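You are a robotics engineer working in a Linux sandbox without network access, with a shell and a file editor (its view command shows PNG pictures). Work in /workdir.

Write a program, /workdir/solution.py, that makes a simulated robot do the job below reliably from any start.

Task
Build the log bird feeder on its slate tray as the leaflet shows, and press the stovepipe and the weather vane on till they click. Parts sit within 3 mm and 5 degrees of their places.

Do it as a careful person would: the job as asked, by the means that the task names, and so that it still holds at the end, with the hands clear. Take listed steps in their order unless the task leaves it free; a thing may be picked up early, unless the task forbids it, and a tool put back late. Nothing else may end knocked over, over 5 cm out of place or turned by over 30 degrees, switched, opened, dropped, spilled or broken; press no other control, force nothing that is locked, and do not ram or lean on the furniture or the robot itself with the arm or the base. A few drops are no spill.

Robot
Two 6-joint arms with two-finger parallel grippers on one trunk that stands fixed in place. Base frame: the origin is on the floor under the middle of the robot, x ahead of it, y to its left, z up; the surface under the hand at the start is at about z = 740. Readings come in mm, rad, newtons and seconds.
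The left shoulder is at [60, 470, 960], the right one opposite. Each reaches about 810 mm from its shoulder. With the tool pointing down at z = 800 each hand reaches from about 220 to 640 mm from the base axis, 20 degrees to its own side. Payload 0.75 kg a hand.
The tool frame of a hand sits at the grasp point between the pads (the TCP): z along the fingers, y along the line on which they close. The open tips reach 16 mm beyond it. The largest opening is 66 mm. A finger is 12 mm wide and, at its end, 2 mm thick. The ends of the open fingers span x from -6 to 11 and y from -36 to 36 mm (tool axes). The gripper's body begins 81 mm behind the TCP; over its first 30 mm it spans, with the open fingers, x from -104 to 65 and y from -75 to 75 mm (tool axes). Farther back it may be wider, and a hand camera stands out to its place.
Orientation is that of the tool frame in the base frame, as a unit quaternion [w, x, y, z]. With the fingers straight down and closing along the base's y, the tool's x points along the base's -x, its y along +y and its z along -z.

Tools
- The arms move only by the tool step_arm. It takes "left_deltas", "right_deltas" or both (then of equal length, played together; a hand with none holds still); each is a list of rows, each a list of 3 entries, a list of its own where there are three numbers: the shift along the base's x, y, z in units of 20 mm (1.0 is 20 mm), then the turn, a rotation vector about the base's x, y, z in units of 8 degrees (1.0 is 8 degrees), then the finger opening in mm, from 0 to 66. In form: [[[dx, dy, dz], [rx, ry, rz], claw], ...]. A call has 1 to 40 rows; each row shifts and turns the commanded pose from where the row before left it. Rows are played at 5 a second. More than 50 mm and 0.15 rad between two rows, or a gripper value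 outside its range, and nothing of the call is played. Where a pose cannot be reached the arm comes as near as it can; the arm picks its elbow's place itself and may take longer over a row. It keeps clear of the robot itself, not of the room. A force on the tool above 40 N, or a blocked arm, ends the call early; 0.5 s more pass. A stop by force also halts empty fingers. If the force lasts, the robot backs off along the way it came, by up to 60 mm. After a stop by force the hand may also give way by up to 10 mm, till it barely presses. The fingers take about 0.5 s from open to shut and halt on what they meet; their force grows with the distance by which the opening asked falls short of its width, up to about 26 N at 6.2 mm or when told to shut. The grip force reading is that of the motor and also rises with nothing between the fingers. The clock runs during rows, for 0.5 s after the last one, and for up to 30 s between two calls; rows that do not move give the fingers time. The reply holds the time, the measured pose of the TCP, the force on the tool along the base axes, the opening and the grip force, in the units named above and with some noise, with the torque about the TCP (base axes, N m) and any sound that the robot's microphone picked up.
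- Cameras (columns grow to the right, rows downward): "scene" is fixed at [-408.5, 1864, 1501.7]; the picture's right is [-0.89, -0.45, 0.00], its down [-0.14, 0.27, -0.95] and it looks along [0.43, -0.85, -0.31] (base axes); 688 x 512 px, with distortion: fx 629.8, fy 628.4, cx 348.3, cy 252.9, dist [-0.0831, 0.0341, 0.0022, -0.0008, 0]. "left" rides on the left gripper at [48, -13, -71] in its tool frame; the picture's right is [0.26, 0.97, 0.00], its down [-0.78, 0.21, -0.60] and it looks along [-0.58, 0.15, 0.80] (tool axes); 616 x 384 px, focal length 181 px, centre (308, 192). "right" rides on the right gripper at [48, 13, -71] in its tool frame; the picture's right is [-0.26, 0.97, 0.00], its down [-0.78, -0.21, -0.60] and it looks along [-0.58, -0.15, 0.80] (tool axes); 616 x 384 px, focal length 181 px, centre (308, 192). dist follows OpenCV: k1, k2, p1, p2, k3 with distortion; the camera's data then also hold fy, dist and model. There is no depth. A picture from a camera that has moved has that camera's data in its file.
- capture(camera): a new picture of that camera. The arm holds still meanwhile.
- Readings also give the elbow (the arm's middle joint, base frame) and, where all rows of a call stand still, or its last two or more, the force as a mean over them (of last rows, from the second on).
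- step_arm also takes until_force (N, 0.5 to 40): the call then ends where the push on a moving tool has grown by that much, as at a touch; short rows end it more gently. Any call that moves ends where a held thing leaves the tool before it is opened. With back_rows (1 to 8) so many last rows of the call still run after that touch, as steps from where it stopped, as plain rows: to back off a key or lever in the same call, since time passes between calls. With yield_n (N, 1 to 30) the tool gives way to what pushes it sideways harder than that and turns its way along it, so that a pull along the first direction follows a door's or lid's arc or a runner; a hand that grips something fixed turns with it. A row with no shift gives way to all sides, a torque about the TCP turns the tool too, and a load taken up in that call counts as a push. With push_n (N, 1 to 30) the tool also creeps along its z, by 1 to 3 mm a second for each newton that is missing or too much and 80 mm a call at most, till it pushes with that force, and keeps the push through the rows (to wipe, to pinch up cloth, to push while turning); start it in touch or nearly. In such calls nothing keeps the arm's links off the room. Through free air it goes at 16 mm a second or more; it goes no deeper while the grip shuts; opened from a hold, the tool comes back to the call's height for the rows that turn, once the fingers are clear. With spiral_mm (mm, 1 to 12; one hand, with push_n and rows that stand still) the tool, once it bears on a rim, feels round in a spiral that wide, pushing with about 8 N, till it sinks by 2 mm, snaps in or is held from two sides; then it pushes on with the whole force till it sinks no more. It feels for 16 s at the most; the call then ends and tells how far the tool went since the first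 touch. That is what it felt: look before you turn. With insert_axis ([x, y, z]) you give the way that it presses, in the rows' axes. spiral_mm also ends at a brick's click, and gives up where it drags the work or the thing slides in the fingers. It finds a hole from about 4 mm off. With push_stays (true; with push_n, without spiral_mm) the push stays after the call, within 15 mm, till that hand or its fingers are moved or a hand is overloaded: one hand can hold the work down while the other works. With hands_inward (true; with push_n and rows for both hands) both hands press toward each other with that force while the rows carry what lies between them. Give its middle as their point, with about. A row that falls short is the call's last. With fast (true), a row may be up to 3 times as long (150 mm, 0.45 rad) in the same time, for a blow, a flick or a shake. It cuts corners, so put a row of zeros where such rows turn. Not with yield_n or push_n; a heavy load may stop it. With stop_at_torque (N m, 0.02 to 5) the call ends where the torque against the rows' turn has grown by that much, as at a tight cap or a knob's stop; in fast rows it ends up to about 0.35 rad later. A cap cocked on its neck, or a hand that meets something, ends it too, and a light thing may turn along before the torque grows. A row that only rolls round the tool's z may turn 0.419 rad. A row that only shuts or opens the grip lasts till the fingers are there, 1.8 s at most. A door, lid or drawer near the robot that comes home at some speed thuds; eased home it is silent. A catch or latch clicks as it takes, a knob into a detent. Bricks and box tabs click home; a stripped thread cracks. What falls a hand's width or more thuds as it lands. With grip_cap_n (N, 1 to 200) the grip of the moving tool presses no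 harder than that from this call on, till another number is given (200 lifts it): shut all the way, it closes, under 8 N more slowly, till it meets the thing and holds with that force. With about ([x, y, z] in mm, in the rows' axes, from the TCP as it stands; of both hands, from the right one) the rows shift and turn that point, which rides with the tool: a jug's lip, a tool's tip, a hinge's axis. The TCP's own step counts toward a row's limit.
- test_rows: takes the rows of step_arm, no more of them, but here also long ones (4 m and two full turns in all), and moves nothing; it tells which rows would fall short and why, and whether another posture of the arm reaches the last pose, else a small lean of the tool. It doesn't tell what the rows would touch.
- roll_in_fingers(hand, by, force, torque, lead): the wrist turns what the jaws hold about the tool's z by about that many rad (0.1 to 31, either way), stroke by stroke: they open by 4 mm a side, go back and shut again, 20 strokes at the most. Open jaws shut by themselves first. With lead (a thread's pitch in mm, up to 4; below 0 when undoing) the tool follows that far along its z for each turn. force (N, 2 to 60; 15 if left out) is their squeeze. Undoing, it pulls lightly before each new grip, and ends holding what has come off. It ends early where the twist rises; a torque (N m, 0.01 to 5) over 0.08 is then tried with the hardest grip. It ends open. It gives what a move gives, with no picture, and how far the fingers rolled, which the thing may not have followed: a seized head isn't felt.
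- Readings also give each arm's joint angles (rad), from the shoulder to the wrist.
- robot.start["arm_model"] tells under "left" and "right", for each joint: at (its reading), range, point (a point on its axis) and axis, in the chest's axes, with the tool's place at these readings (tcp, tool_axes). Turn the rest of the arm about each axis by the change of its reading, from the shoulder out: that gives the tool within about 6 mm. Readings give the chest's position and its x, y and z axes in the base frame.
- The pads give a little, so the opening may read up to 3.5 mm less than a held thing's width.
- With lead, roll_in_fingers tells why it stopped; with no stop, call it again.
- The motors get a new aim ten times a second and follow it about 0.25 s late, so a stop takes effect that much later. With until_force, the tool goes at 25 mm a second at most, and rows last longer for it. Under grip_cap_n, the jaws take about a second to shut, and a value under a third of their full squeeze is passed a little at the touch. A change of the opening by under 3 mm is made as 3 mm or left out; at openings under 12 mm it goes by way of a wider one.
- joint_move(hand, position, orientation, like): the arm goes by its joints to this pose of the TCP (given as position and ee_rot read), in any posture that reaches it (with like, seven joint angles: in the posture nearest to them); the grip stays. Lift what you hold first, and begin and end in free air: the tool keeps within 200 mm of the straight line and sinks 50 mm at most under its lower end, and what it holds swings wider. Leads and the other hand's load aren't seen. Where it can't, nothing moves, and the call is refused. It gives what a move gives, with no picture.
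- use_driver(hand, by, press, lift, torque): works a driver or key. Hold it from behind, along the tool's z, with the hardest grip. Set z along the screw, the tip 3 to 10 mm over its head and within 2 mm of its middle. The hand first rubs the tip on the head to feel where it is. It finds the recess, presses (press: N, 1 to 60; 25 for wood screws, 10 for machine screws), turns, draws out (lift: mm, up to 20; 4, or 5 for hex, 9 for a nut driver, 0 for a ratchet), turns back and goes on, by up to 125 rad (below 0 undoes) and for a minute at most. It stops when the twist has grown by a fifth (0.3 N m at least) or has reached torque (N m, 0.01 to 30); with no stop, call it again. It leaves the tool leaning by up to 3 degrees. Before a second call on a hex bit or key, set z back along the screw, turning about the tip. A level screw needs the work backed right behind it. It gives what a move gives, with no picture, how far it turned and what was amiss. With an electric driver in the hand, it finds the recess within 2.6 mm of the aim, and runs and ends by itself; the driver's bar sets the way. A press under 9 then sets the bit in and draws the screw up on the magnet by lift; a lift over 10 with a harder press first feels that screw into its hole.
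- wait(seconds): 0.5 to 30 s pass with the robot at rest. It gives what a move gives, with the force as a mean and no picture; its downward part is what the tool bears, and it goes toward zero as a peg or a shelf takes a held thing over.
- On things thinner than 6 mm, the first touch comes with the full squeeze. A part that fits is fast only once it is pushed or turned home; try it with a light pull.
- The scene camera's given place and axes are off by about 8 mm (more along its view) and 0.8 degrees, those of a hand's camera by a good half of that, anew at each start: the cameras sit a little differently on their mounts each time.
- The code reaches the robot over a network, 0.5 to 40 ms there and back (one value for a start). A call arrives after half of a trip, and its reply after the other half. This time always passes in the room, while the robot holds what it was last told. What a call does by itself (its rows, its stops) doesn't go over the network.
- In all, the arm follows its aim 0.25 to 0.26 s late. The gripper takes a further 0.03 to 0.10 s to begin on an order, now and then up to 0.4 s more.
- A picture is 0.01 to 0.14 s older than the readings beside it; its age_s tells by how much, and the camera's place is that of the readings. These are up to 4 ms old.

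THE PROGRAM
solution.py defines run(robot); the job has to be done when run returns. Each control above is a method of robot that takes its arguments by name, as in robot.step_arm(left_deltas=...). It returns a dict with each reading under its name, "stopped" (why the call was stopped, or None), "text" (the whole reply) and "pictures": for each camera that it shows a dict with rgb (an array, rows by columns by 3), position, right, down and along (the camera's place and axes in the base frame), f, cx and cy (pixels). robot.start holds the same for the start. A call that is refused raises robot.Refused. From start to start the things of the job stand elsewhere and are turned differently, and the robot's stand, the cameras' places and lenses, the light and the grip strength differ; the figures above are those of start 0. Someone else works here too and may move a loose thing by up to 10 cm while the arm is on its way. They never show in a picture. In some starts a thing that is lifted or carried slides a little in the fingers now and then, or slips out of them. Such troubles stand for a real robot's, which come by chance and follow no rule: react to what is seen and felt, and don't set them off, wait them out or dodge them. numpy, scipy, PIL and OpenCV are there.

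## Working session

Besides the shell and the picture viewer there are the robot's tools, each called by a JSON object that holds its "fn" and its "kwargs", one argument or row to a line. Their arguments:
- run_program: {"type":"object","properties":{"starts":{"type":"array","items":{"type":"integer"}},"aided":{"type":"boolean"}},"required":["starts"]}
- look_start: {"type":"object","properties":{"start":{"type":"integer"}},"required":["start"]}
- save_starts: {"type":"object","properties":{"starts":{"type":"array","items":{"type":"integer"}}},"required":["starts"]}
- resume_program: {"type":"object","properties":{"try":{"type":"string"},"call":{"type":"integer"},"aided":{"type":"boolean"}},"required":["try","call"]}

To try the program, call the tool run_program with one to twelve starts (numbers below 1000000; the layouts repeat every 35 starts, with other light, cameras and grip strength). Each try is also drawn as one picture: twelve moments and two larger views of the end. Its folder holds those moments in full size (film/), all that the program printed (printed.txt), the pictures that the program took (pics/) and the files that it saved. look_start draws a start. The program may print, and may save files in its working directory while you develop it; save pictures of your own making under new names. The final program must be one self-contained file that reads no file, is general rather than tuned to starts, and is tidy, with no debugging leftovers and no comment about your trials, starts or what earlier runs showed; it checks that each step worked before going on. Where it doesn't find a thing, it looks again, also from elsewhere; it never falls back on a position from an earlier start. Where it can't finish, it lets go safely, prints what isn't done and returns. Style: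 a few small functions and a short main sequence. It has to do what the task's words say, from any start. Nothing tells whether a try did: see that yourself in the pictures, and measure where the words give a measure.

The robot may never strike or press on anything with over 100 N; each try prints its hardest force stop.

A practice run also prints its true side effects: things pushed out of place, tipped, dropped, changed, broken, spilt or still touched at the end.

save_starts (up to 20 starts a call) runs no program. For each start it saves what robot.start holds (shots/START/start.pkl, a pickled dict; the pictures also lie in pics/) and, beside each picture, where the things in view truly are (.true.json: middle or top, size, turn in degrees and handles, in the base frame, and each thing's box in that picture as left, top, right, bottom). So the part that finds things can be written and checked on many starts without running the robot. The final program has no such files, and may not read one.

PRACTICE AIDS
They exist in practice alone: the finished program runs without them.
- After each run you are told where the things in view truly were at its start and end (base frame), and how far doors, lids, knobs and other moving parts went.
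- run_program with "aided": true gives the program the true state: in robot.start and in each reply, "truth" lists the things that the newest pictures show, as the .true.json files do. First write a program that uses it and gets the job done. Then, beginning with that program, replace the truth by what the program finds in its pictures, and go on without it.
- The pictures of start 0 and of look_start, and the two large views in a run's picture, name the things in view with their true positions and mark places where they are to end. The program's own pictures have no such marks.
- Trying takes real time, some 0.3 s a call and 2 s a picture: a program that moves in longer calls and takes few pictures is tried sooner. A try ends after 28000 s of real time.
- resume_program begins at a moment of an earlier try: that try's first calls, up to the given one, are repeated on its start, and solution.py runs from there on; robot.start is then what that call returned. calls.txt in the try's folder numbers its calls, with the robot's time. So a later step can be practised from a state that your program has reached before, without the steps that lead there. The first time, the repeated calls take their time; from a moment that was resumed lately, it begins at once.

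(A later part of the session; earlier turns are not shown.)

```bash
cd /workdir; cat dev/src/30_arm.py dev/src/40_setup.py dev/src/45_site.py
```

```text
# ---------------------------------------------------------------- the arms

SIGN = {'left': 1, 'right': -1}
UPPER_ARM, FOREARM, HAND, CRANK = 305.84, 300.0, 199.72, 0.19607
FINGER = [(16, -0.8, 9.2, 0.1, 1.6), (-20, -13.5, 16.5, 3.4, 17), (-43, -21, 25.5, 5.3, 29),
          (-53, -23, 29, 6, 30), (-65, -23, 27, 6, 30), (-81, -23, 21, 6, 25)]
TIPS = np.array([4.0, 0, 16])
BODY = [(both(28), both(76), -112, -74), ((-105, -35), both(42), -135, -81), ((40, 66), both(32), -111, -66)]
BALLS = np.array([(0, 45, -80, 55), (0, -45, -80, 55), (0, 30, -20, 43), (0, -30, -20, 43), (-85, 0, -105, 52),
                  (35, 0, -95, 52), (0, 0, -150, 62)])  # around the hand: middle and radius
TRUNK_FRONT, TRUNK_TOP = 160, 820
STIFFNESS = np.array([220, 220, 230, 80, 80, 20])  # N m / rad
LIMITS = np.array([(-1.7, -0.9, 0.55, -2.9, 0.3, -2.9), (1.7, 1.2, 2.6, 2.9, 2.1, 2.9)])


def finger_solids(gap, first, last):
    """Both fingers between two of their sections, each given as z and its ranges in x and y."""
    points = np.vstack([box((x0, x1), (y0, y1), (z,)) for z, x0, x1, y0, y1 in FINGER[first:last + 1]])
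    return [('finger', (points + (0, gap / 2, 0)) * (1, side, 1)) for side in (1, -1)]


@cache
def hand_points(gap):
    """Points on the hand, and for each the margin that it needs."""
    depths, *ranges = np.transpose(FINGER)
    groups = [(lattice(both(25), both(30), (-235, -160), 40), 3)]
    for z, side in product((16, 10, 3, -4, -12, -20, -31, -43, -55, -68), (1, -1)):
        x0, x1, y0, y1 = (np.interp(-z, -depths, column) for column in ranges)
        margin = (z < -10) + (z < -40)
        groups.append((lattice((x0, x1), (y0 + gap / 2, y1 + gap / 2), (z, z), 8 + 7 * margin) * (1, side, 1), margin))
    for x, y, back, front in BODY:
        groups += [(lattice(x, y, (front, front), 15), 2), (lattice(x, y, (back, back), 40), 3)]
    return np.vstack([points for points, _ in groups]), np.concatenate([[margin] * len(points) for points, margin in groups])


class Relief:
    """The heights of things over the table, to keep the hands clear of them."""

    def __init__(self, things):
        self.levels = np.full((len(UPWARD), len(GRID[0]), len(GRID[1])), TABLE, np.float32)
        self.levels[:, GRID[0] < TRUNK_FRONT + 30] = TRUNK_TOP - 10
        for window, heights in (thing.stamp for thing in things):
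            np.maximum(self.levels[window], heights, out=self.levels[window])
        self.levels += np.float32(UPWARD)[:, None, None]

    def dip(self, frames, points, margins):
        """How deep points that ride on each of the frames reach into the relief."""
        frames = frames[..., :3, :].astype(np.float32)
        x, y, z = np.moveaxis(frames[..., :3] @ np.float32(points.T) + frames[..., 3:], -2, 0)
        rows, columns = (((c - float(axis[0] - 1)) / 2).astype(int).clip(0, len(axis) - 1) for axis, c in zip(GRID, (x, y)))
        return (self.levels[np.minimum(margins, len(UPWARD) - 1), rows, columns] - z).max(axis=-1)


def nominal_mount(side):
    k = -SIGN[side]
    axes = [[-0.2562 * k, 0.9666, 0], [-0.776, -0.2055 * k, -0.5964], [-0.5765, -0.153 * k, 0.8027]]
    return pose((48.1, 12.8 * k, -71), Rotation.from_matrix(np.transpose(axes)).as_matrix())


def camera_pose(picture):
    axes = np.transpose([picture['right'], picture['down'], picture['along']])
    return pose(picture['position'], Rotation.from_matrix(axes).as_matrix())


def table_colour(picture):
    """The colour that the table has in this camera's pictures."""
    view = View(picture, camera_pose(picture), None)
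    pixels = np.stack(np.meshgrid(np.arange(0, 616, 3), np.arange(0, 135, 3)), axis=-1)
    x, y, _ = np.moveaxis(view.on_level(pixels, TABLE), -1, 0)
    colours = view.colours(pixels)[(x > 290) & (x < 600) & (abs(y) < 450)]
    warmth = np.log(colours[:, 0] + 4) - np.log(colours[:, 2] + 4)
    return np.median(colours[(abs(warmth - 0.28) < 0.2) & (colours[:, 1] > np.percentile(colours[:, 1], 40))], axis=0)


def shoulder(side):
    return np.array([60.0, 470 * SIGN[side], 960])


def forward(side, q):
    upper = turn(Z * q[0]) @ turn(Y * (q[1] + CRANK))
    fore = turn(Z * q[0]) @ turn(Y * (q[1] + q[2]))
    hand = fore @ turn(Z * q[3]) @ turn(Y * q[4]) @ turn(Z * q[5])
    return pose(shoulder(side) + UPPER_ARM * upper[:, 2] + FOREARM * fore[:, 2] + HAND * hand[:, 2], hand)


def inverse(side, tools):
    """The joint angles for one or many tool poses; the arm is stretched where they are too far."""
    x, y, z = np.moveaxis(tools[..., :3, 3] - HAND * tools[..., :3, 2] - shoulder(side), -1, 0)
    bend = np.arccos(((x * x + y * y + z * z - UPPER_ARM ** 2 - FOREARM ** 2) / (2 * UPPER_ARM * FOREARM)).clip(-1, 1))
    waist = np.arctan2(y, x)
    lift = np.arctan2(np.hypot(x, y), z) - np.arctan2(FOREARM * np.sin(bend), UPPER_ARM + FOREARM * np.cos(bend))
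    fore = Rotation.from_euler('ZY', np.stack([waist, lift + bend], axis=-1).reshape(-1, 2)).as_matrix()
    wrist = fore.reshape(*waist.shape, 3, 3).swapaxes(-1, -2) @ tools[..., :3, :3]
    return np.stack([waist, lift - CRANK, bend + CRANK, np.arctan2(wrist[..., 1, 2], wrist[..., 0, 2]),
                     np.arccos(wrist[..., 2, 2].clip(-1, 1)), np.arctan2(wrist[..., 2, 1], -wrist[..., 2, 0])], axis=-1)


def friction(q):
    """How far each joint sags from its command, and the half width of its dead band."""
    load = 7.2 * np.sin(q[1] + CRANK) + 4.0 * np.sin(q[1] + q[2])
    return np.array([0, 3.2 * load, 5, 0, 1, 0]) / 1000, np.array([3, 10 + 1.5 * load, 5.5, 2.5, 3, 3.5]) / 1000


class Setback(Exception):
    """A step went wrong; the job goes on from what is seen next."""


class Failure(Exception):
    """The job cannot go on."""


class Arm:
    """One arm with its camera. Its poses are true ones: those of the readings plus the joints' offsets."""

    def __init__(self, robot, side):
        self.robot, self.side, self.picture = robot, side, robot.start['pictures'][side]
        self.offsets, self.mount, self.white = np.zeros(6), nominal_mount(side), table_colour(self.picture)
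        self.opening, self.clicked = 66.0, False
        self.note(robot.start)
        self.aim, self.slack, self.astray, self.parked, self.load = self.read, np.zeros(6), True, False, None

    def listen(self, reply):
        self.clicked |= any(sound in str(reply.get('heard')) for sound in ('snap', 'click'))
        return reply

    def note(self, reply):
        self.reply, self.gap = self.listen(reply), reply[self.side + '_finger_gap']
        rotation = Rotation.from_quat(np.roll(reply[self.side + '_ee_rot'], -1)).as_matrix()
        self.read = inverse(self.side, pose(reply[self.side + '_position'], rotation))

    @property
    def tool(self):
        return forward(self.side, self.read + self.offsets)

    def joints(self, tools):
        """The readings at which the tool truly has these poses."""
        return inverse(self.side, tools) - self.offsets

    @property
    def held(self):
        return self.load.at(self.tool @ self.load.frame)

    def bringing(self, frames):
        """The tool poses that bring the load to these frames."""
        return frames @ inv(self.load.frame)

    def strain(self, tools):
        """0 where the joints are far from their limits and the hand from the trunk, 1 at a limit, infinite beyond."""
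        q = self.joints(tools)
        x, _, z = np.moveaxis(tools[..., :3, :3] @ BALLS[:, :3].T + tools[..., :3, 3:], -2, 0)
        clear = np.hypot((x - TRUNK_FRONT).clip(0), (z - TRUNK_TOP).clip(0)) - BALLS[:, 3]
        wrist = norm(tools[..., :2, 3] - HAND * tools[..., :2, 2], axis=-1)
        room = np.min([np.minimum(q - LIMITS[0], LIMITS[1] - q).min(axis=-1) / 0.3, clear.min(axis=-1) / 20, wrist / 30 - 5], axis=0)
        return np.where(room < 0, np.inf, (1 - room).clip(0) ** 2)

    def viewpoint(self, target, distance, roll=0, lean=0, swerve=0):
        """A tool pose from which the camera sees a point, leaning outward no more than the reach needs."""
        bearing = np.degrees(np.arctan2(*(target - shoulder(self.side))[1::-1])) + swerve
        for lean in range(lean, 65, 4):
            rotation = spin(Z, bearing) @ spin(Y, -lean) @ DOWNWARD @ spin(Z, roll)
            tool = pose(target - rotation @ (self.mount[:3, 3] + distance * np.array([-0.2, 0, 0.98])), rotation)
            if self.strain(tool) < 1:
                return tool
        return None

    def play(self, aims, opening=None, rests=1, **options):
        """Send joint aims as rows."""
        self.opening = self.opening if opening is None else opening
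        aims = [self.aim, *aims]
        aims += aims[-1:] * rests
        rows = []
        for start, end in zip(aims, aims[1:]):
            first, last = forward(self.side, start), forward(self.side, end)
            count = int(max(norm(last[:3, 3] - first[:3, 3]) / 40, norm(turn_vector(last[:3, :3] @ first[:3, :3].T)) / 0.13)) + 1
            poses = [forward(self.side, q) for q in np.linspace(start, end, count + 1)]
            rows += [[((b[:3, 3] - a[:3, 3]) / 20).tolist(), (np.degrees(turn_vector(b[:3, :3] @ a[:3, :3].T)) / 8).tolist(),
                      float(self.opening)] for a, b in zip(poses, poses[1:])]
        for first in range(0, len(rows), 40):
            self.note(self.robot.step_arm(**{self.side + '_deltas': rows[first:first + 40]}, **options))
            if self.reply['stopped'] or any('out of reach' in key for key in self.reply):
                self.aim, self.astray = self.read - friction(self.read)[0], True
                raise Setback(self.reply['stopped'] or 'a pose was out of reach')
        self.aim = aims[-1]

    def follow(self, path, **options):
        """Take the joints along a path of readings, leading each by its sag and its dead band."""
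        aims, last = [], self.read.copy()
        for q in path:
            moving = abs(q - last) > 0.0015
            self.slack[moving], last[moving] = np.sign(q - last)[moving], q[moving]
            sag, band = friction(q)
            aims.append(q - sag + self.slack * band)
        self.play(aims, **options)

    def resync(self):
        """Make the robot's commanded pose known again; for use in free air."""
        self.aim, self.astray = self.read - friction(self.read)[0], False
        tool = forward(self.side, self.aim)
        self.note(self.robot.joint_move(hand=self.side, position=tool[:3, 3].tolist(),
                                        orientation=np.roll(Rotation.from_matrix(tool[:3, :3]).as_quat(), 1).tolist()))

    def swing(self, goal, relief, **options):
        """Move nearly straight in joint space, rising as far as it takes to pass over everything."""
        if self.astray:
            self.resync()
        start, end, self.parked = self.read, self.joints(goal), False
        count = int(max(norm(goal[:3, 3] - self.tool[:3, 3]) / 25, abs(end - start).max() / 0.12)) + 2
        tools = np.array([forward(self.side, q + self.offsets) for q in np.linspace(start, end, count)])
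        points, margins = hand_points(round(self.gap))
        lift = relief.dip(tools, points, margins + 3)
        if self.load:
            lift = np.maximum(lift, relief.dip(tools @ self.load.frame, self.load.shape.filling, 4))
        lift = maximum_filter1d(lift.clip(0), 3)
        tools[:, 2, 3] += np.minimum(np.maximum.accumulate(lift), np.maximum.accumulate(lift[::-1])[::-1])
        wrist = tools[:, :3, 3] - HAND * tools[:, :3, 2] - shoulder(self.side)
        excess = 1 - np.sqrt(597 ** 2 - wrist[:, 2:] ** 2) / norm(wrist[:, :2], axis=1, keepdims=True)
        tools[:, :2, 3] -= wrist[:, :2] * excess.clip(0)
        self.glide(*tools, goal, step=30, rests=2, **options)

    def glide(self, *goals, step=12, **options):
        """Move the tool in straight lines, by about step millimetres a row."""
        poses = [self.tool]
        for goal in goals:
            poses += list(between(poses[-1], goal, step))
        self.follow(self.joints(np.array(poses[1:])), **options)

    def settle(self, goal, tolerance=(1.2, 1.2, 2.0)):
        """Work off what the joints' friction has left of the way to a pose."""
        lead = np.zeros(3)
        for _ in range(3):
            error = goal[:3, 3] - self.tool[:3, 3]
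            dbg('      settle', error)
            if np.all(abs(error) < tolerance):
                break
            lead += 0.5 * error
            self.follow([self.joints(shifted(goal, lead))])

    def push(self, tool, force):
        """Bear down with the fingertips at a pose, leading each joint by the twist that its share of the force takes."""
        q = self.joints(tool)
        heights = [moved(forward(self.side, q + step), TIPS)[2] for step in np.vstack([np.zeros(6), np.eye(6) / 1000])]
        torques, (sag, band) = force * (heights[0] - np.array(heights[1:])), friction(q)
        self.slack = np.tanh(torques / STIFFNESS / band * 4)
        self.play([q - sag + self.slack * band + torques / STIFFNESS], rests=3)

    def grip(self, opening, **options):
        self.play([], opening, rests=4, **options)

    def look(self):
        self.picture = self.listen(self.robot.capture(camera=self.side))['pictures'][self.side]
        self.read = inverse(self.side, camera_pose(self.picture) @ inv(nominal_mount(self.side)))
        fingers = Shape(finger_solids(self.gap, 0, 1) + finger_solids(self.gap, 1, 5))
        return View(self.picture, self.tool @ self.mount, self.white, [(fingers, inv(self.mount))])

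    def park(self, relief):
        if not self.parked:
            self.swing(pose((300, 440 * SIGN[self.side], 1020), DOWNWARD), relief)
            self.parked = True
# ---------------------------------------------------------------- getting to know the arms

def find_mount(arm):
    """Where the camera sits on the hand, by the outline of the fingertips in its last picture."""
    tips, roots = ([(Shape(finger_solids(arm.gap, *span)), np.eye(4))] for span in ((0, 1), (1, 5)))
    fits = []
    for along in (0, -10, 10, 20):
        camera = nominal_mount(arm.side) @ pose((0, 0, along))
        motion, found = align(View(arm.picture, camera, arm.white), tips, roots, camera,
                              (5, 5, 10, 0.15, 0.15, 0.3), (30, 16, 8, 4, 2), spacing=2)
        fits.append((found, inv(motion) @ camera))
    return max(fits, key=merit)[1]


def typical(frames):
    """The one of several frames that lies nearest to the others."""
    positions = np.array(frames)[:, :3, 3]
    return frames[norm(positions - positions[:, None], axis=2).sum(axis=1).argmin()]


def spot_tray(view, expected):
    """The tray's frame in the picture of a camera whose pose is only roughly known, or None."""
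    def starts():
        yield from expected
        for share, (_, tray) in product((0, 0.1, -0.1), guesses(view, 'tray', 0, [], view.camera[:3, 3], 450)[:4]):
            yield shifted(tray.frame, share * (view.camera - tray.frame)[:3, 3])
    best, result = 0.6, None
    for frame in starts():
        for reaches in ((20, 12, 8), (8, 4, 2, 2)):
            motion, found = align(view, [(SHAPES['tray'], frame)], [], frame, (10, 10, 25, 3, 3, 5), reaches)
            frame = motion @ frame
        if found > best:
            best, result = found, frame
        if best > 0.72:
            break
    return result


def fit_arms(sightings, mounts, tray):
    """Set the joints' offsets and the cameras' turn so that all sightings of the tray agree; gives its frame."""
    tips = pose(TIPS)

    def apply(x):
        for arm, angles in zip(mounts, np.radians(x[3:]).reshape(-1, 9)):
            arm.offsets, arm.mount = angles[:6], tips @ pose(rotation=turn(angles[6:])) @ inv(tips) @ typical(mounts[arm])
        return pose((x[0], x[1], resting('tray')[2, 3]), spin(Z, x[2]))

    def errors(x):
        frame = apply(x)
        return np.concatenate([x[3:] / np.tile([2] * 6 + [0.45] * 3, len(mounts))] + [
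            misfit(forward(arm.side, read + arm.offsets) @ arm.mount @ seen, frame) / (1, 1, 1.5, 0.4, 0.4, 0.3)
            for arm, read, seen in sightings])
    start = np.concatenate([tray[:2, 3], [heading(tray)], np.zeros(9 * len(mounts))])
    x = least_squares(errors, least_squares(errors, start).x, loss='soft_l1', f_scale=2).x
    return apply(x)


def calibrate(arms):
    """Show the tray to both hands from several sides; gives its frame."""
    sightings, mounts, tray = [], {arm: [find_mount(arm)] for arm in arms}, None
    arms[1].park(Relief([]))
    for arm in arms:
        rough = [(np.array([460, y * SIGN[arm.side], TABLE]), 360, roll) for roll in (0, 70) for y in (30, 200, -140)]
        close = [(270, 0, 0, 0), (250, 100, 25, -25), (290, -100, 0, 0), (250, -50, 35, 25), (300, 150, 10, 0), (240, 45, 0, 20)]
        while close:
            known = any(other is arm for other, _, _ in sightings)
            if not known and not rough:
                raise Failure('the tray was not found')
            goal = arm.viewpoint(tray[:3, 3], *close.pop(0)) if known else arm.viewpoint(*rough.pop(0))
            if goal is not None:
                arm.swing(goal, Relief([]))
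                view = arm.look()
                mounts[arm].append(find_mount(arm))
                seen = spot_tray(view, [] if tray is None else [tray])
                if seen is not None:
                    sightings.append((arm, arm.read, inv(view.camera) @ seen))
                    tray = fit_arms(sightings, mounts, seen if tray is None else tray)
        arm.park(Relief([]))
    dbg('mounts', [np.array([misfit(m, nominal_mount(arm.side))[2] for m in mounts[arm]]) for arm in arms])
    dbg('calibrated', len(sightings), tray[:3, 3], heading(tray), [np.degrees(arm.offsets) for arm in arms])
    return tray
# ---------------------------------------------------------------- keeping track of the table

class Site:
    """What is known of the table: the tray with what is built on it, and the things that lie around."""

    def __init__(self, arms, tray):
        self.arms, self.built, self.loose = arms, [Thing('tray', tray)], []
        self.lost, self.doubted, self.setbacks = [], [], 0

    @property
    def tray(self):
        return self.built[0]

    def besides(self, *things):
        return [thing for thing in self.built + self.loose if thing not in things]

    def feeder(self, tray):
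        """The tray and what is built on it, as they stand when the tray has this frame."""
        return [thing.at(tray @ inv(self.tray.frame) @ thing.frame) for thing in self.built]

    def sight(self, view, tray, point, others, otherwise=None):
        """The tray's frame as a camera sees it around a point on it, if it does; the map follows it."""
        motion, found = align(view, self.feeder(tray), [*self.loose, *others], tray @ pose(point),
                              (3, 3, 3, 0.5, 0.5, 0.7), (12, 8, 4, 2, 2))
        dbg('    sight %.2f' % found, diff(motion @ tray @ pose(point), tray @ pose(point)))
        show('sight %.2f' % found, view, self.feeder(motion @ tray), [*self.loose, *others])
        if found < 0.35:
            return otherwise
        tray = motion @ tray
        level = pose((*tray[:2, 3], self.tray.frame[2, 3]), spin(Z, heading(tray)))
        if abs(misfit(level, self.tray.frame)).max() > 1.5:
            self.built = self.feeder(level)
        return tray

    def missing(self):
        return KIT - Counter(thing.name for thing in self.built + self.loose)

    def go(self, arm, goal, **options):
        """Swing one arm to a pose, with the other one out of its way."""
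        relief = Relief(self.besides())
        for other in self.arms:
            if other is not arm:
                other.park(relief)
        arm.swing(goal, relief, **options)

    def lose(self, thing):
        dbg('    lost', thing.name, thing.heart)
        self.loose = [other for other in self.loose if other is not thing]
        self.lost.append(thing)
        self.doubted.append(thing.heart)

    def refresh(self, view, *skipped):
        """Follow up the loose things that a picture should show and does not."""
        for thing in [thing for thing in self.loose if thing not in skipped and thing.name != 'leaflet']:
            if norm(thing.heart - view.camera[:3, 3]) < 330:
                suits, share = agreement(view, thing, self.besides(thing))
                if share > 0.7 and suits < 0.3:
                    dbg('    refresh', thing.name, thing.heart, suits, share)
                    self.refind(view, thing)

    def refind(self, view, thing):
        """Look for a loose thing around its last place; gives it as found, or None."""
        for quality, seen in find([view], thing.name, self.besides(thing), centre=thing.heart, reach=130):
            dbg('    refound', thing.name, seen.heart, quality)
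            if quality > 0.5:
                self.loose[self.loose.index(thing)] = seen
                return seen
        return self.lose(thing)

    def look_at(self, arm, point, stances):
        """A picture of a point from the first stance that the hand can take, or None."""
        relief, (points, margins) = Relief(self.besides()), hand_points(66)
        for goal in (arm.viewpoint(point, *stance) for stance in stances):
            if goal is not None and relief.dip(goal, points, margins + 2) < 0:
                self.go(arm, goal, opening=66)
                return arm.look()
        return None

    def views(self, targets, distance):
        """Pictures of points on the table, each given with a roll of the hand and taken by the nearer arm."""
        views = [self.look_at(arm, np.array([x, y, TABLE]), [(distance, roll * SIGN[arm.side])])
                 for arm in sorted(self.arms, key=lambda arm: arm.parked) for (x, y), roll in targets if y * SIGN[arm.side] >= 0]
        return [view for view in views if view is not None]

    def rounds(self):
        """Sets of pictures, each with the quality that a find must have: first where things were lost, then everywhere."""
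        for thing, (distance, roll) in product(self.lost, ((250, 0), (330, 80))):
            yield self.views([(thing.heart[:2], roll)], distance), 0.5
        middle = self.tray.frame[1, 3]
        spots = [(300, 370, 0), (310, 130, 0), (480, 400, -40), (650, 390, 0), (620, 150, 0), (510, 250, 60)]
        for distance, twist, needed in ((270, 0, 0.47), (310, 70, 0.42), (230, -70, 0.3)):
            targets = [((x, middle + sign * y), roll + twist) for sign in (1, -1) for x, y, roll in spots]
            yield self.views(targets + [((310, middle), twist - 40), ((650, middle), twist + 40)], distance), needed

    def search(self, names):
        """Look round till all things of these kinds are known, or all views are tried."""
        rounds = self.rounds()
        while any(name in names for name in self.missing()):
            views, needed = next(rounds, (None, None))
            if views is None:
                break
            for view in views:
                self.refresh(view)
            for name, count in self.missing().items():
                fits = [(quality * 0.8 ** sum(norm(seen.heart - point) < 25 for point in self.doubted), seen)
                        for quality, seen in find(views, name, self.besides(), count + 1)]
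                dbg('   search', name, len(views), [(round(quality, 2), seen.heart[:2].round().tolist()) for quality, seen in fits])
                self.loose += [seen for quality, seen in sorted(fits, key=merit, reverse=True)[:count] if quality > needed]
        self.lost = []
```

```bash
cd /workdir; cat dev/src/50_plan.py; cat dev/src/70_main.py; cat dev/build.py dev/dev.py
```

```text
# ---------------------------------------------------------------- choosing grasps and routes

WIDTH = {'perch': 12, 'long log': 23.6, 'short log': 23.6, 'red gable': 11.8, 'green gable': 11.8, 'roof': 24, 'pipe': 18,
         'vane': 16}
PITCHES = 0, 12, -12, 22, -22, 30, -30, 37, -37, 43, -43, 49, -49
HOVER, HANDOVER = 22, 4.0


def opening_for(name):
    return round(WIDTH[name] + 12)


def pinch(point, yaw, roll, pitch, beyond):
    """The tool pose that pinches a point of a part, with the fingertips somewhat beyond it."""
    rotation = spin(Z, yaw) @ spin(X, roll) @ spin(Y, pitch) @ DOWNWARD
    return pose(point - rotation @ (TIPS - beyond * Z), rotation)


def roomy(points):
    """Whether points in the tool's frame keep their distance from the camera and the gripper's body."""
    return norm(points - (48, 0, -71), axis=1).min() > 38 and points[:, 2].min() > -66


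@cache
def grasps(name):
    """The tool poses in a part's frame that hold it, and how much each is to be avoided."""
    if name == 'pipe':
        options = [(pinch((0, 0, 11), yaw, 0, pitch, 6), (abs(pitch) - 50) / 20)
                   for yaw, pitch in product((0, 180), (52, -52, 60, -60, 70, -70))]
    elif name == 'vane':
        options = [(pinch((0, 0, 10.5), yaw + skew, 0, pitch, 5), abs(skew) / 40 + (pitch / 45) ** 2)
                   for yaw, skew in product((0, 90, 180, 270), (0, 16, -16))
                   for pitch in ((52, -52, 60, -60) if yaw % 180 else PITCHES)]
    else:
        height, beyond = {'perch': (-2, 2), 'roof': (-10, 3)}.get(name, (42, 10) if 'gable' in name else (-3, 4))
        spans, skews, rolls = (0, 10, -10), (0,), (0, 10, -10)
        if name in ('long log', 'short log', 'perch'):
            spans, skews, rolls = spans + (20, -20, 50, -50), (0, 15, -15, 28, -28), (0, 12, -12, 24, -24, 36, -36)
        elif name != 'roof':
            skews = 0, 15, -15
        options = [(pinch((s, 0, height + abs(roll) / 10), yaw + skew, roll, pitch, beyond),
                    abs(s) / 12 + abs(skew) / 5 + abs(roll) / 6 + (pitch / 45) ** 2)
                   for s, yaw, skew, roll, pitch in product(spans, (0, 180), skews, rolls, PITCHES)]
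    options = [(tool, cost) for tool, cost in options if roomy(moved(inv(tool), SHAPES[name].filling))]
    return tuple(np.array(column) for column in zip(*sorted(options, key=lambda option: option[1])))


def pressings(name):
    """The tool poses in a part's frame in which the fingertips bear on it from above, on either side of its axis."""
    height, yaws = (40, range(0, 360, 20)) if name == 'pipe' else (17.7, (0, 180))
    return np.array([pinch((0, 0, height), yaw, 0, pitch, 0) @ pose((4 * np.sign(pitch), 0, 0))
                     for pitch, yaw in product(PITCHES, yaws)])


def likenesses(name, place):
    """The poses in which a part looks the same as in its place."""
    yaws = range(0, 360, 15) if name == 'pipe' else (0, 180) if name in REVERSIBLE else (0,)
    rolls = (0, 12, -12, 24, -24, 36, -36) if name == 'perch' else (0,)
    return np.array([place @ pose(rotation=spin(Z, yaw) @ spin(X, roll)) for yaw, roll in product(yaws, rolls)])


def standoff(tools):
    """Where the hand stops for a last look before it takes a part."""
    return raised(tools @ pose((0, 0, -45)), 15)


def effort(arm, relief, name, tools, approaches, allowed=2.0):
    """How awkward it is to bring the hand to each pose from its approach; infinite where it cannot be done."""
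    cost = 3 * np.maximum(arm.strain(tools), arm.strain(approaches))
    possible, (points, margins) = np.isfinite(cost), hand_points(opening_for(name))
    tight, wide = (relief.dip(tools[possible], points, margins + more).clip(0) for more in (0, 1))
    tight = np.maximum(tight, relief.dip(approaches[possible], points, margins))
    cost[possible] += np.where(tight > allowed, np.inf, 0.15 * tight + 0.05 * wide.clip(0, 25))
    return cost


class Route:
    """The ways of getting a kind of part into its place, at once or by way of free spots on the table."""

    def __init__(self, site, name, place, slide, gone):
        self.site, self.name, self.slide, self.relief = site, name, slide, Relief(site.besides(*gone))
        self.places = likenesses(name, place)
        self.allowed = 16 if 'log' in name and slide > 40 else 2
        self.grasps, self.costs = grasps(name)

    def placing(self, arm, held):
        """The effort of placing, for each likeness of the place and each of these grasps."""
        tools = self.site.tray.frame @ self.places[:, None] @ held
        return effort(arm, self.relief, self.name, tools, raised(tools, self.slide + HOVER), self.allowed)

    def taking(self, arm, relief, frames, held):
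        tools = frames[..., None, :, :] @ held
        return effort(arm, relief, self.name, tools, standoff(tools))

    @cached_property
    def finish(self):
        """For each arm and grasp, the cost of placing with it; crooked grasps will not do."""
        result, square = {}, self.costs < 4
        for arm in self.site.arms:
            result[arm] = np.full(len(self.costs), np.inf)
            result[arm][square] = self.placing(arm, self.grasps[square]).min(axis=0) + self.costs[square]
        return result

    @cached_property
    def spots(self):
        """Free places on the table where the part could be set down."""
        random, middle = np.random.default_rng([len(self.site.built), self.site.setbacks]), self.site.tray.frame[1, 3]
        rests = [resting(self.name, way) for way in range(3 if self.name == 'vane' else 1)]
        spots = np.array([pose((x, middle + y, 0), spin(Z, yaw)) @ rests[int(way)] for x, y, yaw, way in
                          random.uniform((270, -400, 0, 0), (650, 400, 360, len(rests)), (2500, 4))])
        footprints = spots[:, :2, :3] @ SHAPES[self.name].filling.T + spots[:, :2, 3:]
        flattened = spots * [[1], [1], [0], [1]] + pose((0, 0, TABLE + UPWARD[-1] + 1), np.zeros((3, 3))) * [[1], [1], [1], [0]]
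        free = (self.relief.dip(flattened, SHAPES[self.name].filling, 4) < 0) & (footprints[:, 0].min(axis=1) > 250)
        return spots[free][:400]

    @cached_property
    def onward(self):
        """For each spot, the cost of getting the part from there into its place."""
        tables, cost = {}, np.full(len(self.spots), np.inf)
        for arm, finish in self.finish.items():
            chosen = np.union1d(np.argsort(finish + self.costs)[:24], np.arange(min(24, len(finish))))
            tables[arm] = chosen, self.taking(arm, self.relief, self.spots, self.grasps[chosen])
        for _ in range(3):
            for arm, (chosen, table) in tables.items():
                rest = np.minimum(self.finish[arm][chosen], (table + cost[:, None]).min(axis=0) + HANDOVER)
                cost = np.minimum(cost, (table + self.costs[chosen] + rest).min(axis=1))
        return cost

    def staging(self, arm, held):
        """The cost of going on by way of each spot, for each of these grasps."""
        return self.taking(arm, self.relief, self.spots, held) + self.onward.clip(0, 100)[:, None] + HANDOVER

    def start(self, parts, direct=True, ignored=()):
        """The best first move with one of the parts, as (part, arm, grasp), or None."""
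        picks = {}
        for part in parts:
            relief = Relief(self.site.besides(part, *ignored))
            picks.update({(part, arm): self.taking(arm, relief, part.frame, self.grasps) + self.costs for arm in self.site.arms})
        totals = {key: costs + (self.finish[key[1]] if direct else np.inf) for key, costs in picks.items()}
        if min(total.min() for total in totals.values()) > HANDOVER + 3:
            for key in sorted(picks, key=lambda key: picks[key].min())[:4]:
                chosen = np.argsort(picks[key])[:24]
                staged = picks[key][chosen] + self.staging(key[1], self.grasps[chosen]).min(axis=0)
                totals[key][chosen] = np.minimum(totals[key][chosen], staged)
        best = min(totals, key=lambda key: totals[key].min())
        dbg('  start', self.name, best[0].heart, best[1].side, 'cost %.1f' % totals[best].min(), 'grasp %.1f' % self.costs[totals[best].argmin()], 'direct' if np.isclose(totals[best].min(), (picks[best] + self.finish[best[1]])[totals[best].argmin()]) else 'staged')
        return (*best, self.grasps[totals[best].argmin()]) if totals[best].min() < 100 else None

    def place(self, arm):
        """The pose on the tray in which the held part can go into its place, or None."""
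        costs = self.placing(arm, inv(arm.load.frame)[None])[:, 0]
        return self.places[costs.argmin()] if np.isfinite(costs.min()) else None

    def spot(self, arm, apart):
        """The best spot to set the held part down on, perhaps well apart from the other things, or None."""
        costs = self.staging(arm, inv(arm.load.frame)[None])[:, 0]
        if apart:
            hearts = np.array([thing.heart for thing in self.site.besides()])
            costs += 0.2 * (160 - norm(self.spots[:, None, :2, 3] - hearts[:, :2], axis=2).min(axis=1)).clip(0)
        return self.spots[costs.argmin()] if np.isfinite(costs.min()) else None


def route_for(site, name, *gone):
    """The route of the next part of a kind."""
    places = [step for step in leaflet_steps() if step[0] == name]
    return Route(site, *places[sum(thing.name == name for thing in site.built)], gone)


def first_move(site, name):
    """How to take a part of a kind, or else a thing that lies in its way, as (part, arm, grasp)."""
    strays = [thing for thing in site.loose if site.tray.holds(thing.heart, 0)]
    for stray in strays:
        if move := route_for(site, stray.name, stray).start([stray], direct=stray.name == name):
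            return move
    route, parts = route_for(site, name), [thing for thing in site.loose if thing.name == name]
    if move := route.start(parts):
        return move
    others = [thing for thing in site.loose if thing.name not in (name, 'leaflet')]
    if move := route.start(parts, ignored=others):
        tool = move[0].frame @ move[2]
        tools, (points, margins) = np.array([tool, standoff(tool)]), hand_points(opening_for(name))
        for other in sorted(others, key=lambda other: -Relief([other]).dip(tools, points, margins).max())[:3]:
            if move := route_for(site, other.name).start([other], direct=False):
                return move
    site.lose(parts[0])
    raise Setback(f'no {name} can be reached')
# ---------------------------------------------------------------- the job

def get_ready(robot):
    """Calibrate the arms, and find the tray and the parts."""
    arms = [Arm(robot, side) for side in SIGN]
    site = Site(arms, calibrate(arms))
    site.search(KIT)
    return site


def withdraw(site):
    """Put down whatever is still held, and take both hands away from the work."""
    for arm in site.arms:
        with suppress(Setback):
            if arm.load:
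                spot = route_for(site, arm.load.name).spot(arm, apart=True)
                if spot is not None:
                    set_down(site, arm, spot)
            arm.park(Relief(site.besides()))


def run(robot):
    site, remaining = None, [name for name, _, _ in leaflet_steps()]
    try:
        site = get_ready(robot)
        while remaining:
            install(site, remaining[0])
            remaining.pop(0)
    except (Failure, Setback, robot.Refused) as reason:
        print(f'Stopped, because {reason}. Not done: {", ".join(remaining)}.')
    if site:
        withdraw(site)
"""python dev/build.py final | dev [state] [upto]"""
import sys,glob,re
if sys.argv[1]=='final':
    parts=[open(f).read().strip('\n') for f in sorted(glob.glob('/workdir/dev/src/*.py'))]
    s='\n\n\n'.join(parts)+'\n'
    s=''.join(l for l in s.splitlines(True) if not re.match(r'\s*(dbg|show)\(',l))
    assert 'dbg' not in s and 'show(' not in s
    compile(s,'solution.py','exec')
    open('/workdir/solution.py','w').write(s);print(len(s.splitlines()),'lines; longest',max(map(len,s.splitlines())))
else:
    import shutil,os,time
    snap='/workdir/dev/snap/%d'%time.time();os.makedirs(snap)
    shutil.copytree('/workdir/dev/src',snap+'/src');open(snap+'/dev.py','w').write(open('/workdir/dev/dev.py').read().replace('/workdir/dev/src',snap+'/src'))
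    state=sys.argv[2] if len(sys.argv)>2 and sys.argv[2]!='-' else None
    upto=int(sys.argv[3]) if len(sys.argv)>3 else 19
    open('/workdir/solution.py','w').write(f"import sys\nsys.path.insert(0,{snap!r})\nfrom dev import *\ndef run(robot):\n    dev_run(robot,{state!r},{upto})\n")
import pickle,sys,glob,time,builtins,os
for _f in sorted(glob.glob('/workdir/dev/src/*.py')): exec(compile(open(_f).read(),_f,'exec'))
np.set_printoptions(precision=2,suppress=True,linewidth=220)
LOG=[]
COUNT=[0];SHOWN=[0]
def _s(x):
    if isinstance(x,np.ndarray): return '['+' '.join('%.1f'%v for v in x.ravel())+']'
    if isinstance(x,(float,np.floating)): return '%.2f'%x
    if isinstance(x,(list,tuple)): return '('+' '.join(map(_s,x))+')'
    return str(x)
def dbg(*a):
    with open('dbg.txt','a') as f: builtins.print(*map(_s,a),file=f)
def show(text,view,things,others=()):
    if not os.path.exists('dbg.txt') or os.getcwd()=='/workdir': return
    os.makedirs('shown',exist_ok=True);SHOWN[0]+=1;tag=f'{COUNT[0]:04d}_{text.split()[0]}'
    cv2.imwrite(f'shown/{tag}.jpg',draw(view,things,others,s=1.25,roi=(48,0,568,330),text=f'{COUNT[0]} {things[-1].name if things else ""} {text}'))
    pickle.dump(dict(pic=view.picture_file,camera=view.camera,white=view.white,hand=view.hand_args,things=[(t.name,t.frame) for t in things],others=[(t.name,t.frame) for t in others]),open(f'shown/{tag}.pkl','wb'))
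class Counting:
    def __init__(s,robot): s.r=robot;s.start=robot.start;s.Refused=robot.Refused
    def __getattr__(s,k):
        f=getattr(s.r,k)
        def g(**kw):
            COUNT[0]+=1;r=f(**kw)
            odd=[f'{k}={v}' for k,v in r.items() if not k.startswith(('left_','right_','chest','stops so far','stopped in')) and k not in('time','text','pictures','truth','taken') and 'joints allow' not in k and v is not None]
            if odd: dbg('      [%d]'%COUNT[0],' '.join(odd)[:300])
            if k=='capture':
                p=r['pictures'][kw['camera']];os.makedirs('raw',exist_ok=True);s.last=os.path.abspath(f'raw/{COUNT[0]:04d}.pkl');pickle.dump(p,open(s.last,'wb'))
            return r
        return g
_look=Arm.look
def _look2(self):
    v=_look(self);v.picture_file=self.robot.last;v.hand_args=(self.gap,self.mount)
    pickle.dump(dict(pic=v.picture_file,camera=v.camera,white=v.white,hand=v.hand_args,side=self.side,read=self.read,things=[],others=[]),open(v.picture_file[:-4]+'v.pkl','wb'));return v
Arm.look=_look2
def load_shown(path):
    D=pickle.load(open(path,'rb'));gap,mount=D['hand']
    v=View(pickle.load(open(D['pic'],'rb')),D['camera'],D['white'],[(Shape(finger_solids(gap,0,1)+finger_solids(gap,1,5)),inv(mount))])
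    return v,[Thing(*t) for t in D['things']],[Thing(*t) for t in D['others']]
def save_state(site,k):
    T=lambda L:[(t.name,t.frame) for t in L]
    pickle.dump(dict(call=COUNT[0],k=k,arms=[{a:b for a,b in vars(A).items() if a not in('robot','reply','load','load_','picture')}|{'load_':A.load and (A.load.name,A.load.frame)} for A in site.arms],site={a:T(b) if a in('built','loose','lost') else b for a,b in vars(site).items() if a!='arms'}),open(f'state{k:02d}.pkl','wb'))
def load_state(robot,path):
    D=pickle.load(open(path,'rb'));COUNT[0]=D['call'];arms=[]
    for d in D['arms']:
        A=Arm.__new__(Arm);vars(A).update(d);A.robot=robot;A.clicked=False;A.load=Thing(*d['load_']) if d.get('load_') else None;arms.append(A)
    site=Site(arms,np.eye(4))
    for a,b in D['site'].items(): setattr(site,a,[Thing(*t) for t in b] if a in('built','loose','lost') else b)
    return site,D['k']
def dev_run(robot,state=None,upto=19):
    robot=Counting(robot);t0=time.time();c0=time.process_time()
    site,k0=load_state(robot,state) if state else (get_ready(robot),0)
    try:
        for k,step in list(enumerate(leaflet_steps()))[k0:upto]:
            save_state(site,k);dbg('STEP',k,step[0],'call',COUNT[0],'t',round(time.time()-t0),'cpu',round(time.process_time()-c0))
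            install(site,step[0])
        save_state(site,upto);dbg('END call',COUNT[0],'t',round(time.time()-t0),'cpu',round(time.process_time()-c0))
    except (Failure,Setback,robot.Refused) as e: dbg('FAILURE',e);print('FAILURE',e)
    if upto==19 and len(site.built)==20:
        for A in site.arms:
            v=site.look_at(A,moved(site.tray.frame,np.array([0,0,160.])),product((220,260,300),(0,),(35,20),(0,20,-20)))
            if v is not None and (tray:=site.sight(v,site.tray.frame,(0,0,160),[])) is not None:
                F=site.feeder(tray)
                for j in (-3,-2,-1):
                    O=[t for t in F if t is not F[j]];q,seen=measure(v,F[j],F[j].frame,O);dbg('  final',seen.name,q,misfit(seen.frame,F[j].frame))
                show('final',v,[seen],O)
    withdraw(site)
def draw(view,things,others=(),s=2,roi=(108,0,508,260),gain=1.5,text=''):
    im=cv2.resize(np.clip(view.rgb[...,::-1]*gain,0,255).astype(np.uint8),None,fx=s,fy=s,interpolation=cv2.INTER_CUBIC)
    if things:
      points,normals,inner,outer,weight,*_=visible_edges(view,things,others,3.0)
      px=view.pixels(points)
      if len(px):
        off,st=edge_strengths(view,px,normals,inner,outer,2)
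        good=((st>0.12)&(abs(off)<1.2)).any(1)
        for p,g in zip(px,good): cv2.circle(im,tuple(((p+.5)*s*16-8).astype(int)),14,(0,255,0) if g else (255,0,255),-1,cv2.LINE_AA,4)
    im=np.ascontiguousarray(im[int(roi[1]*s):int(roi[3]*s),int(roi[0]*s):int(roi[2]*s)][::-1,::-1]);cv2.putText(im,text,(5,18),0,.55,(0,255,255),1,cv2.LINE_AA);return im
def sheet(ims,cols,path='/tmp/a.png'):
    ims=list(ims)
    while len(ims)%cols: ims.append(ims[0]*0)
    cv2.imwrite(path,np.vstack([np.hstack(ims[i:i+cols]) for i in range(0,len(ims),cols)]))
def white_of(p):
    v=View(p,camera_pose(p),None);px=np.stack(np.meshgrid(np.arange(0,616,3),np.arange(0,135,3)),-1)
    P=v.on_level(px,740);m=(P[...,0]>290)&(P[...,0]<600)&(abs(P[...,1])<450)
    c=v.colours(px)[m];ch=np.log(c[:,0]+4)-np.log(c[:,2]+4)
    k=(abs(ch-0.28)<0.2)&(c[:,1]>np.percentile(c[:,1],40))
    return np.median(c[k],0)
def diff(a,b):
    "a relative to b, world axes"
    return np.r_[a[:3,3]-b[:3,3],np.degrees(turn_vector(a[:3,:3]@b[:3,:3].T))]
def rel(a,b):
    d=inv(b)@a;return np.r_[d[:3,3],np.degrees(turn_vector(d[:3,:3]))]
def truth_things(T):
    return [(t['name'].replace('birch ',''),pose(t['centre'][:2]+[746 if 'perch' in t['name'] else 752],spin(Z,t['yaw']))) for t in T if 'roof' not in t['name']]
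def all_truth(s):
    import json;T={}
    for f in glob.glob(f'/workdir/shots/{s%35}/pics/*.true.json'):
        for t in json.load(open(f))['things']: T[t['name'],tuple(t['centre'])]=t
    return truth_things(T.values())
def load_views(run,survey=True):
    D=pickle.load(open(f'/workdir/runs/{run}/log.pkl','rb'));V=[]
    for l in D['log']:
        if survey is not None and bool(l.get('survey'))!=survey: continue
        off,mount,white=D['arms'][l['side']]
        fingers=Shape(finger_solids(l['gap'],0,1)+finger_solids(l['gap'],1,5))
        V.append(View(l['pic'],forward(l['side'],l['read']+off)@mount,white,[(fingers,inv(mount))]))
    return V,D['tray']
def survey_views(run):
    "the 14 survey views of a full run, and the tray"
    if os.path.exists(f'/workdir/runs/{run}/log.pkl'): return load_views(run)
    D=pickle.load(open(f'/workdir/runs/{run}/state00.pkl','rb'))
    fs=[f for f in sorted(glob.glob(f'/workdir/runs/{run}/raw/*v.pkl')) if int(f[-9:-5])<=D['call']]
    V=[load_shown(f)[0] for f in fs];return [v for v,f in zip(V,fs) if int(f[-9:-5])>35],D['site']['built'][0][1]
_play=Arm.play
TRACE=[]
def _play2(self,*a,**k):
    try: _play(self,*a,**k)
    finally:
        r=self.reply;TRACE.append(dict(call=COUNT[0],side=self.side,aim=self.aim.copy(),read=self.read.copy(),wrench=np.r_[r[self.side+'_force'],r[self.side+'_ft_torque']],gap=self.gap))
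        if len(TRACE)%5==0: pickle.dump(TRACE,open('trace.pkl','wb'))
Arm.play=_play2
```

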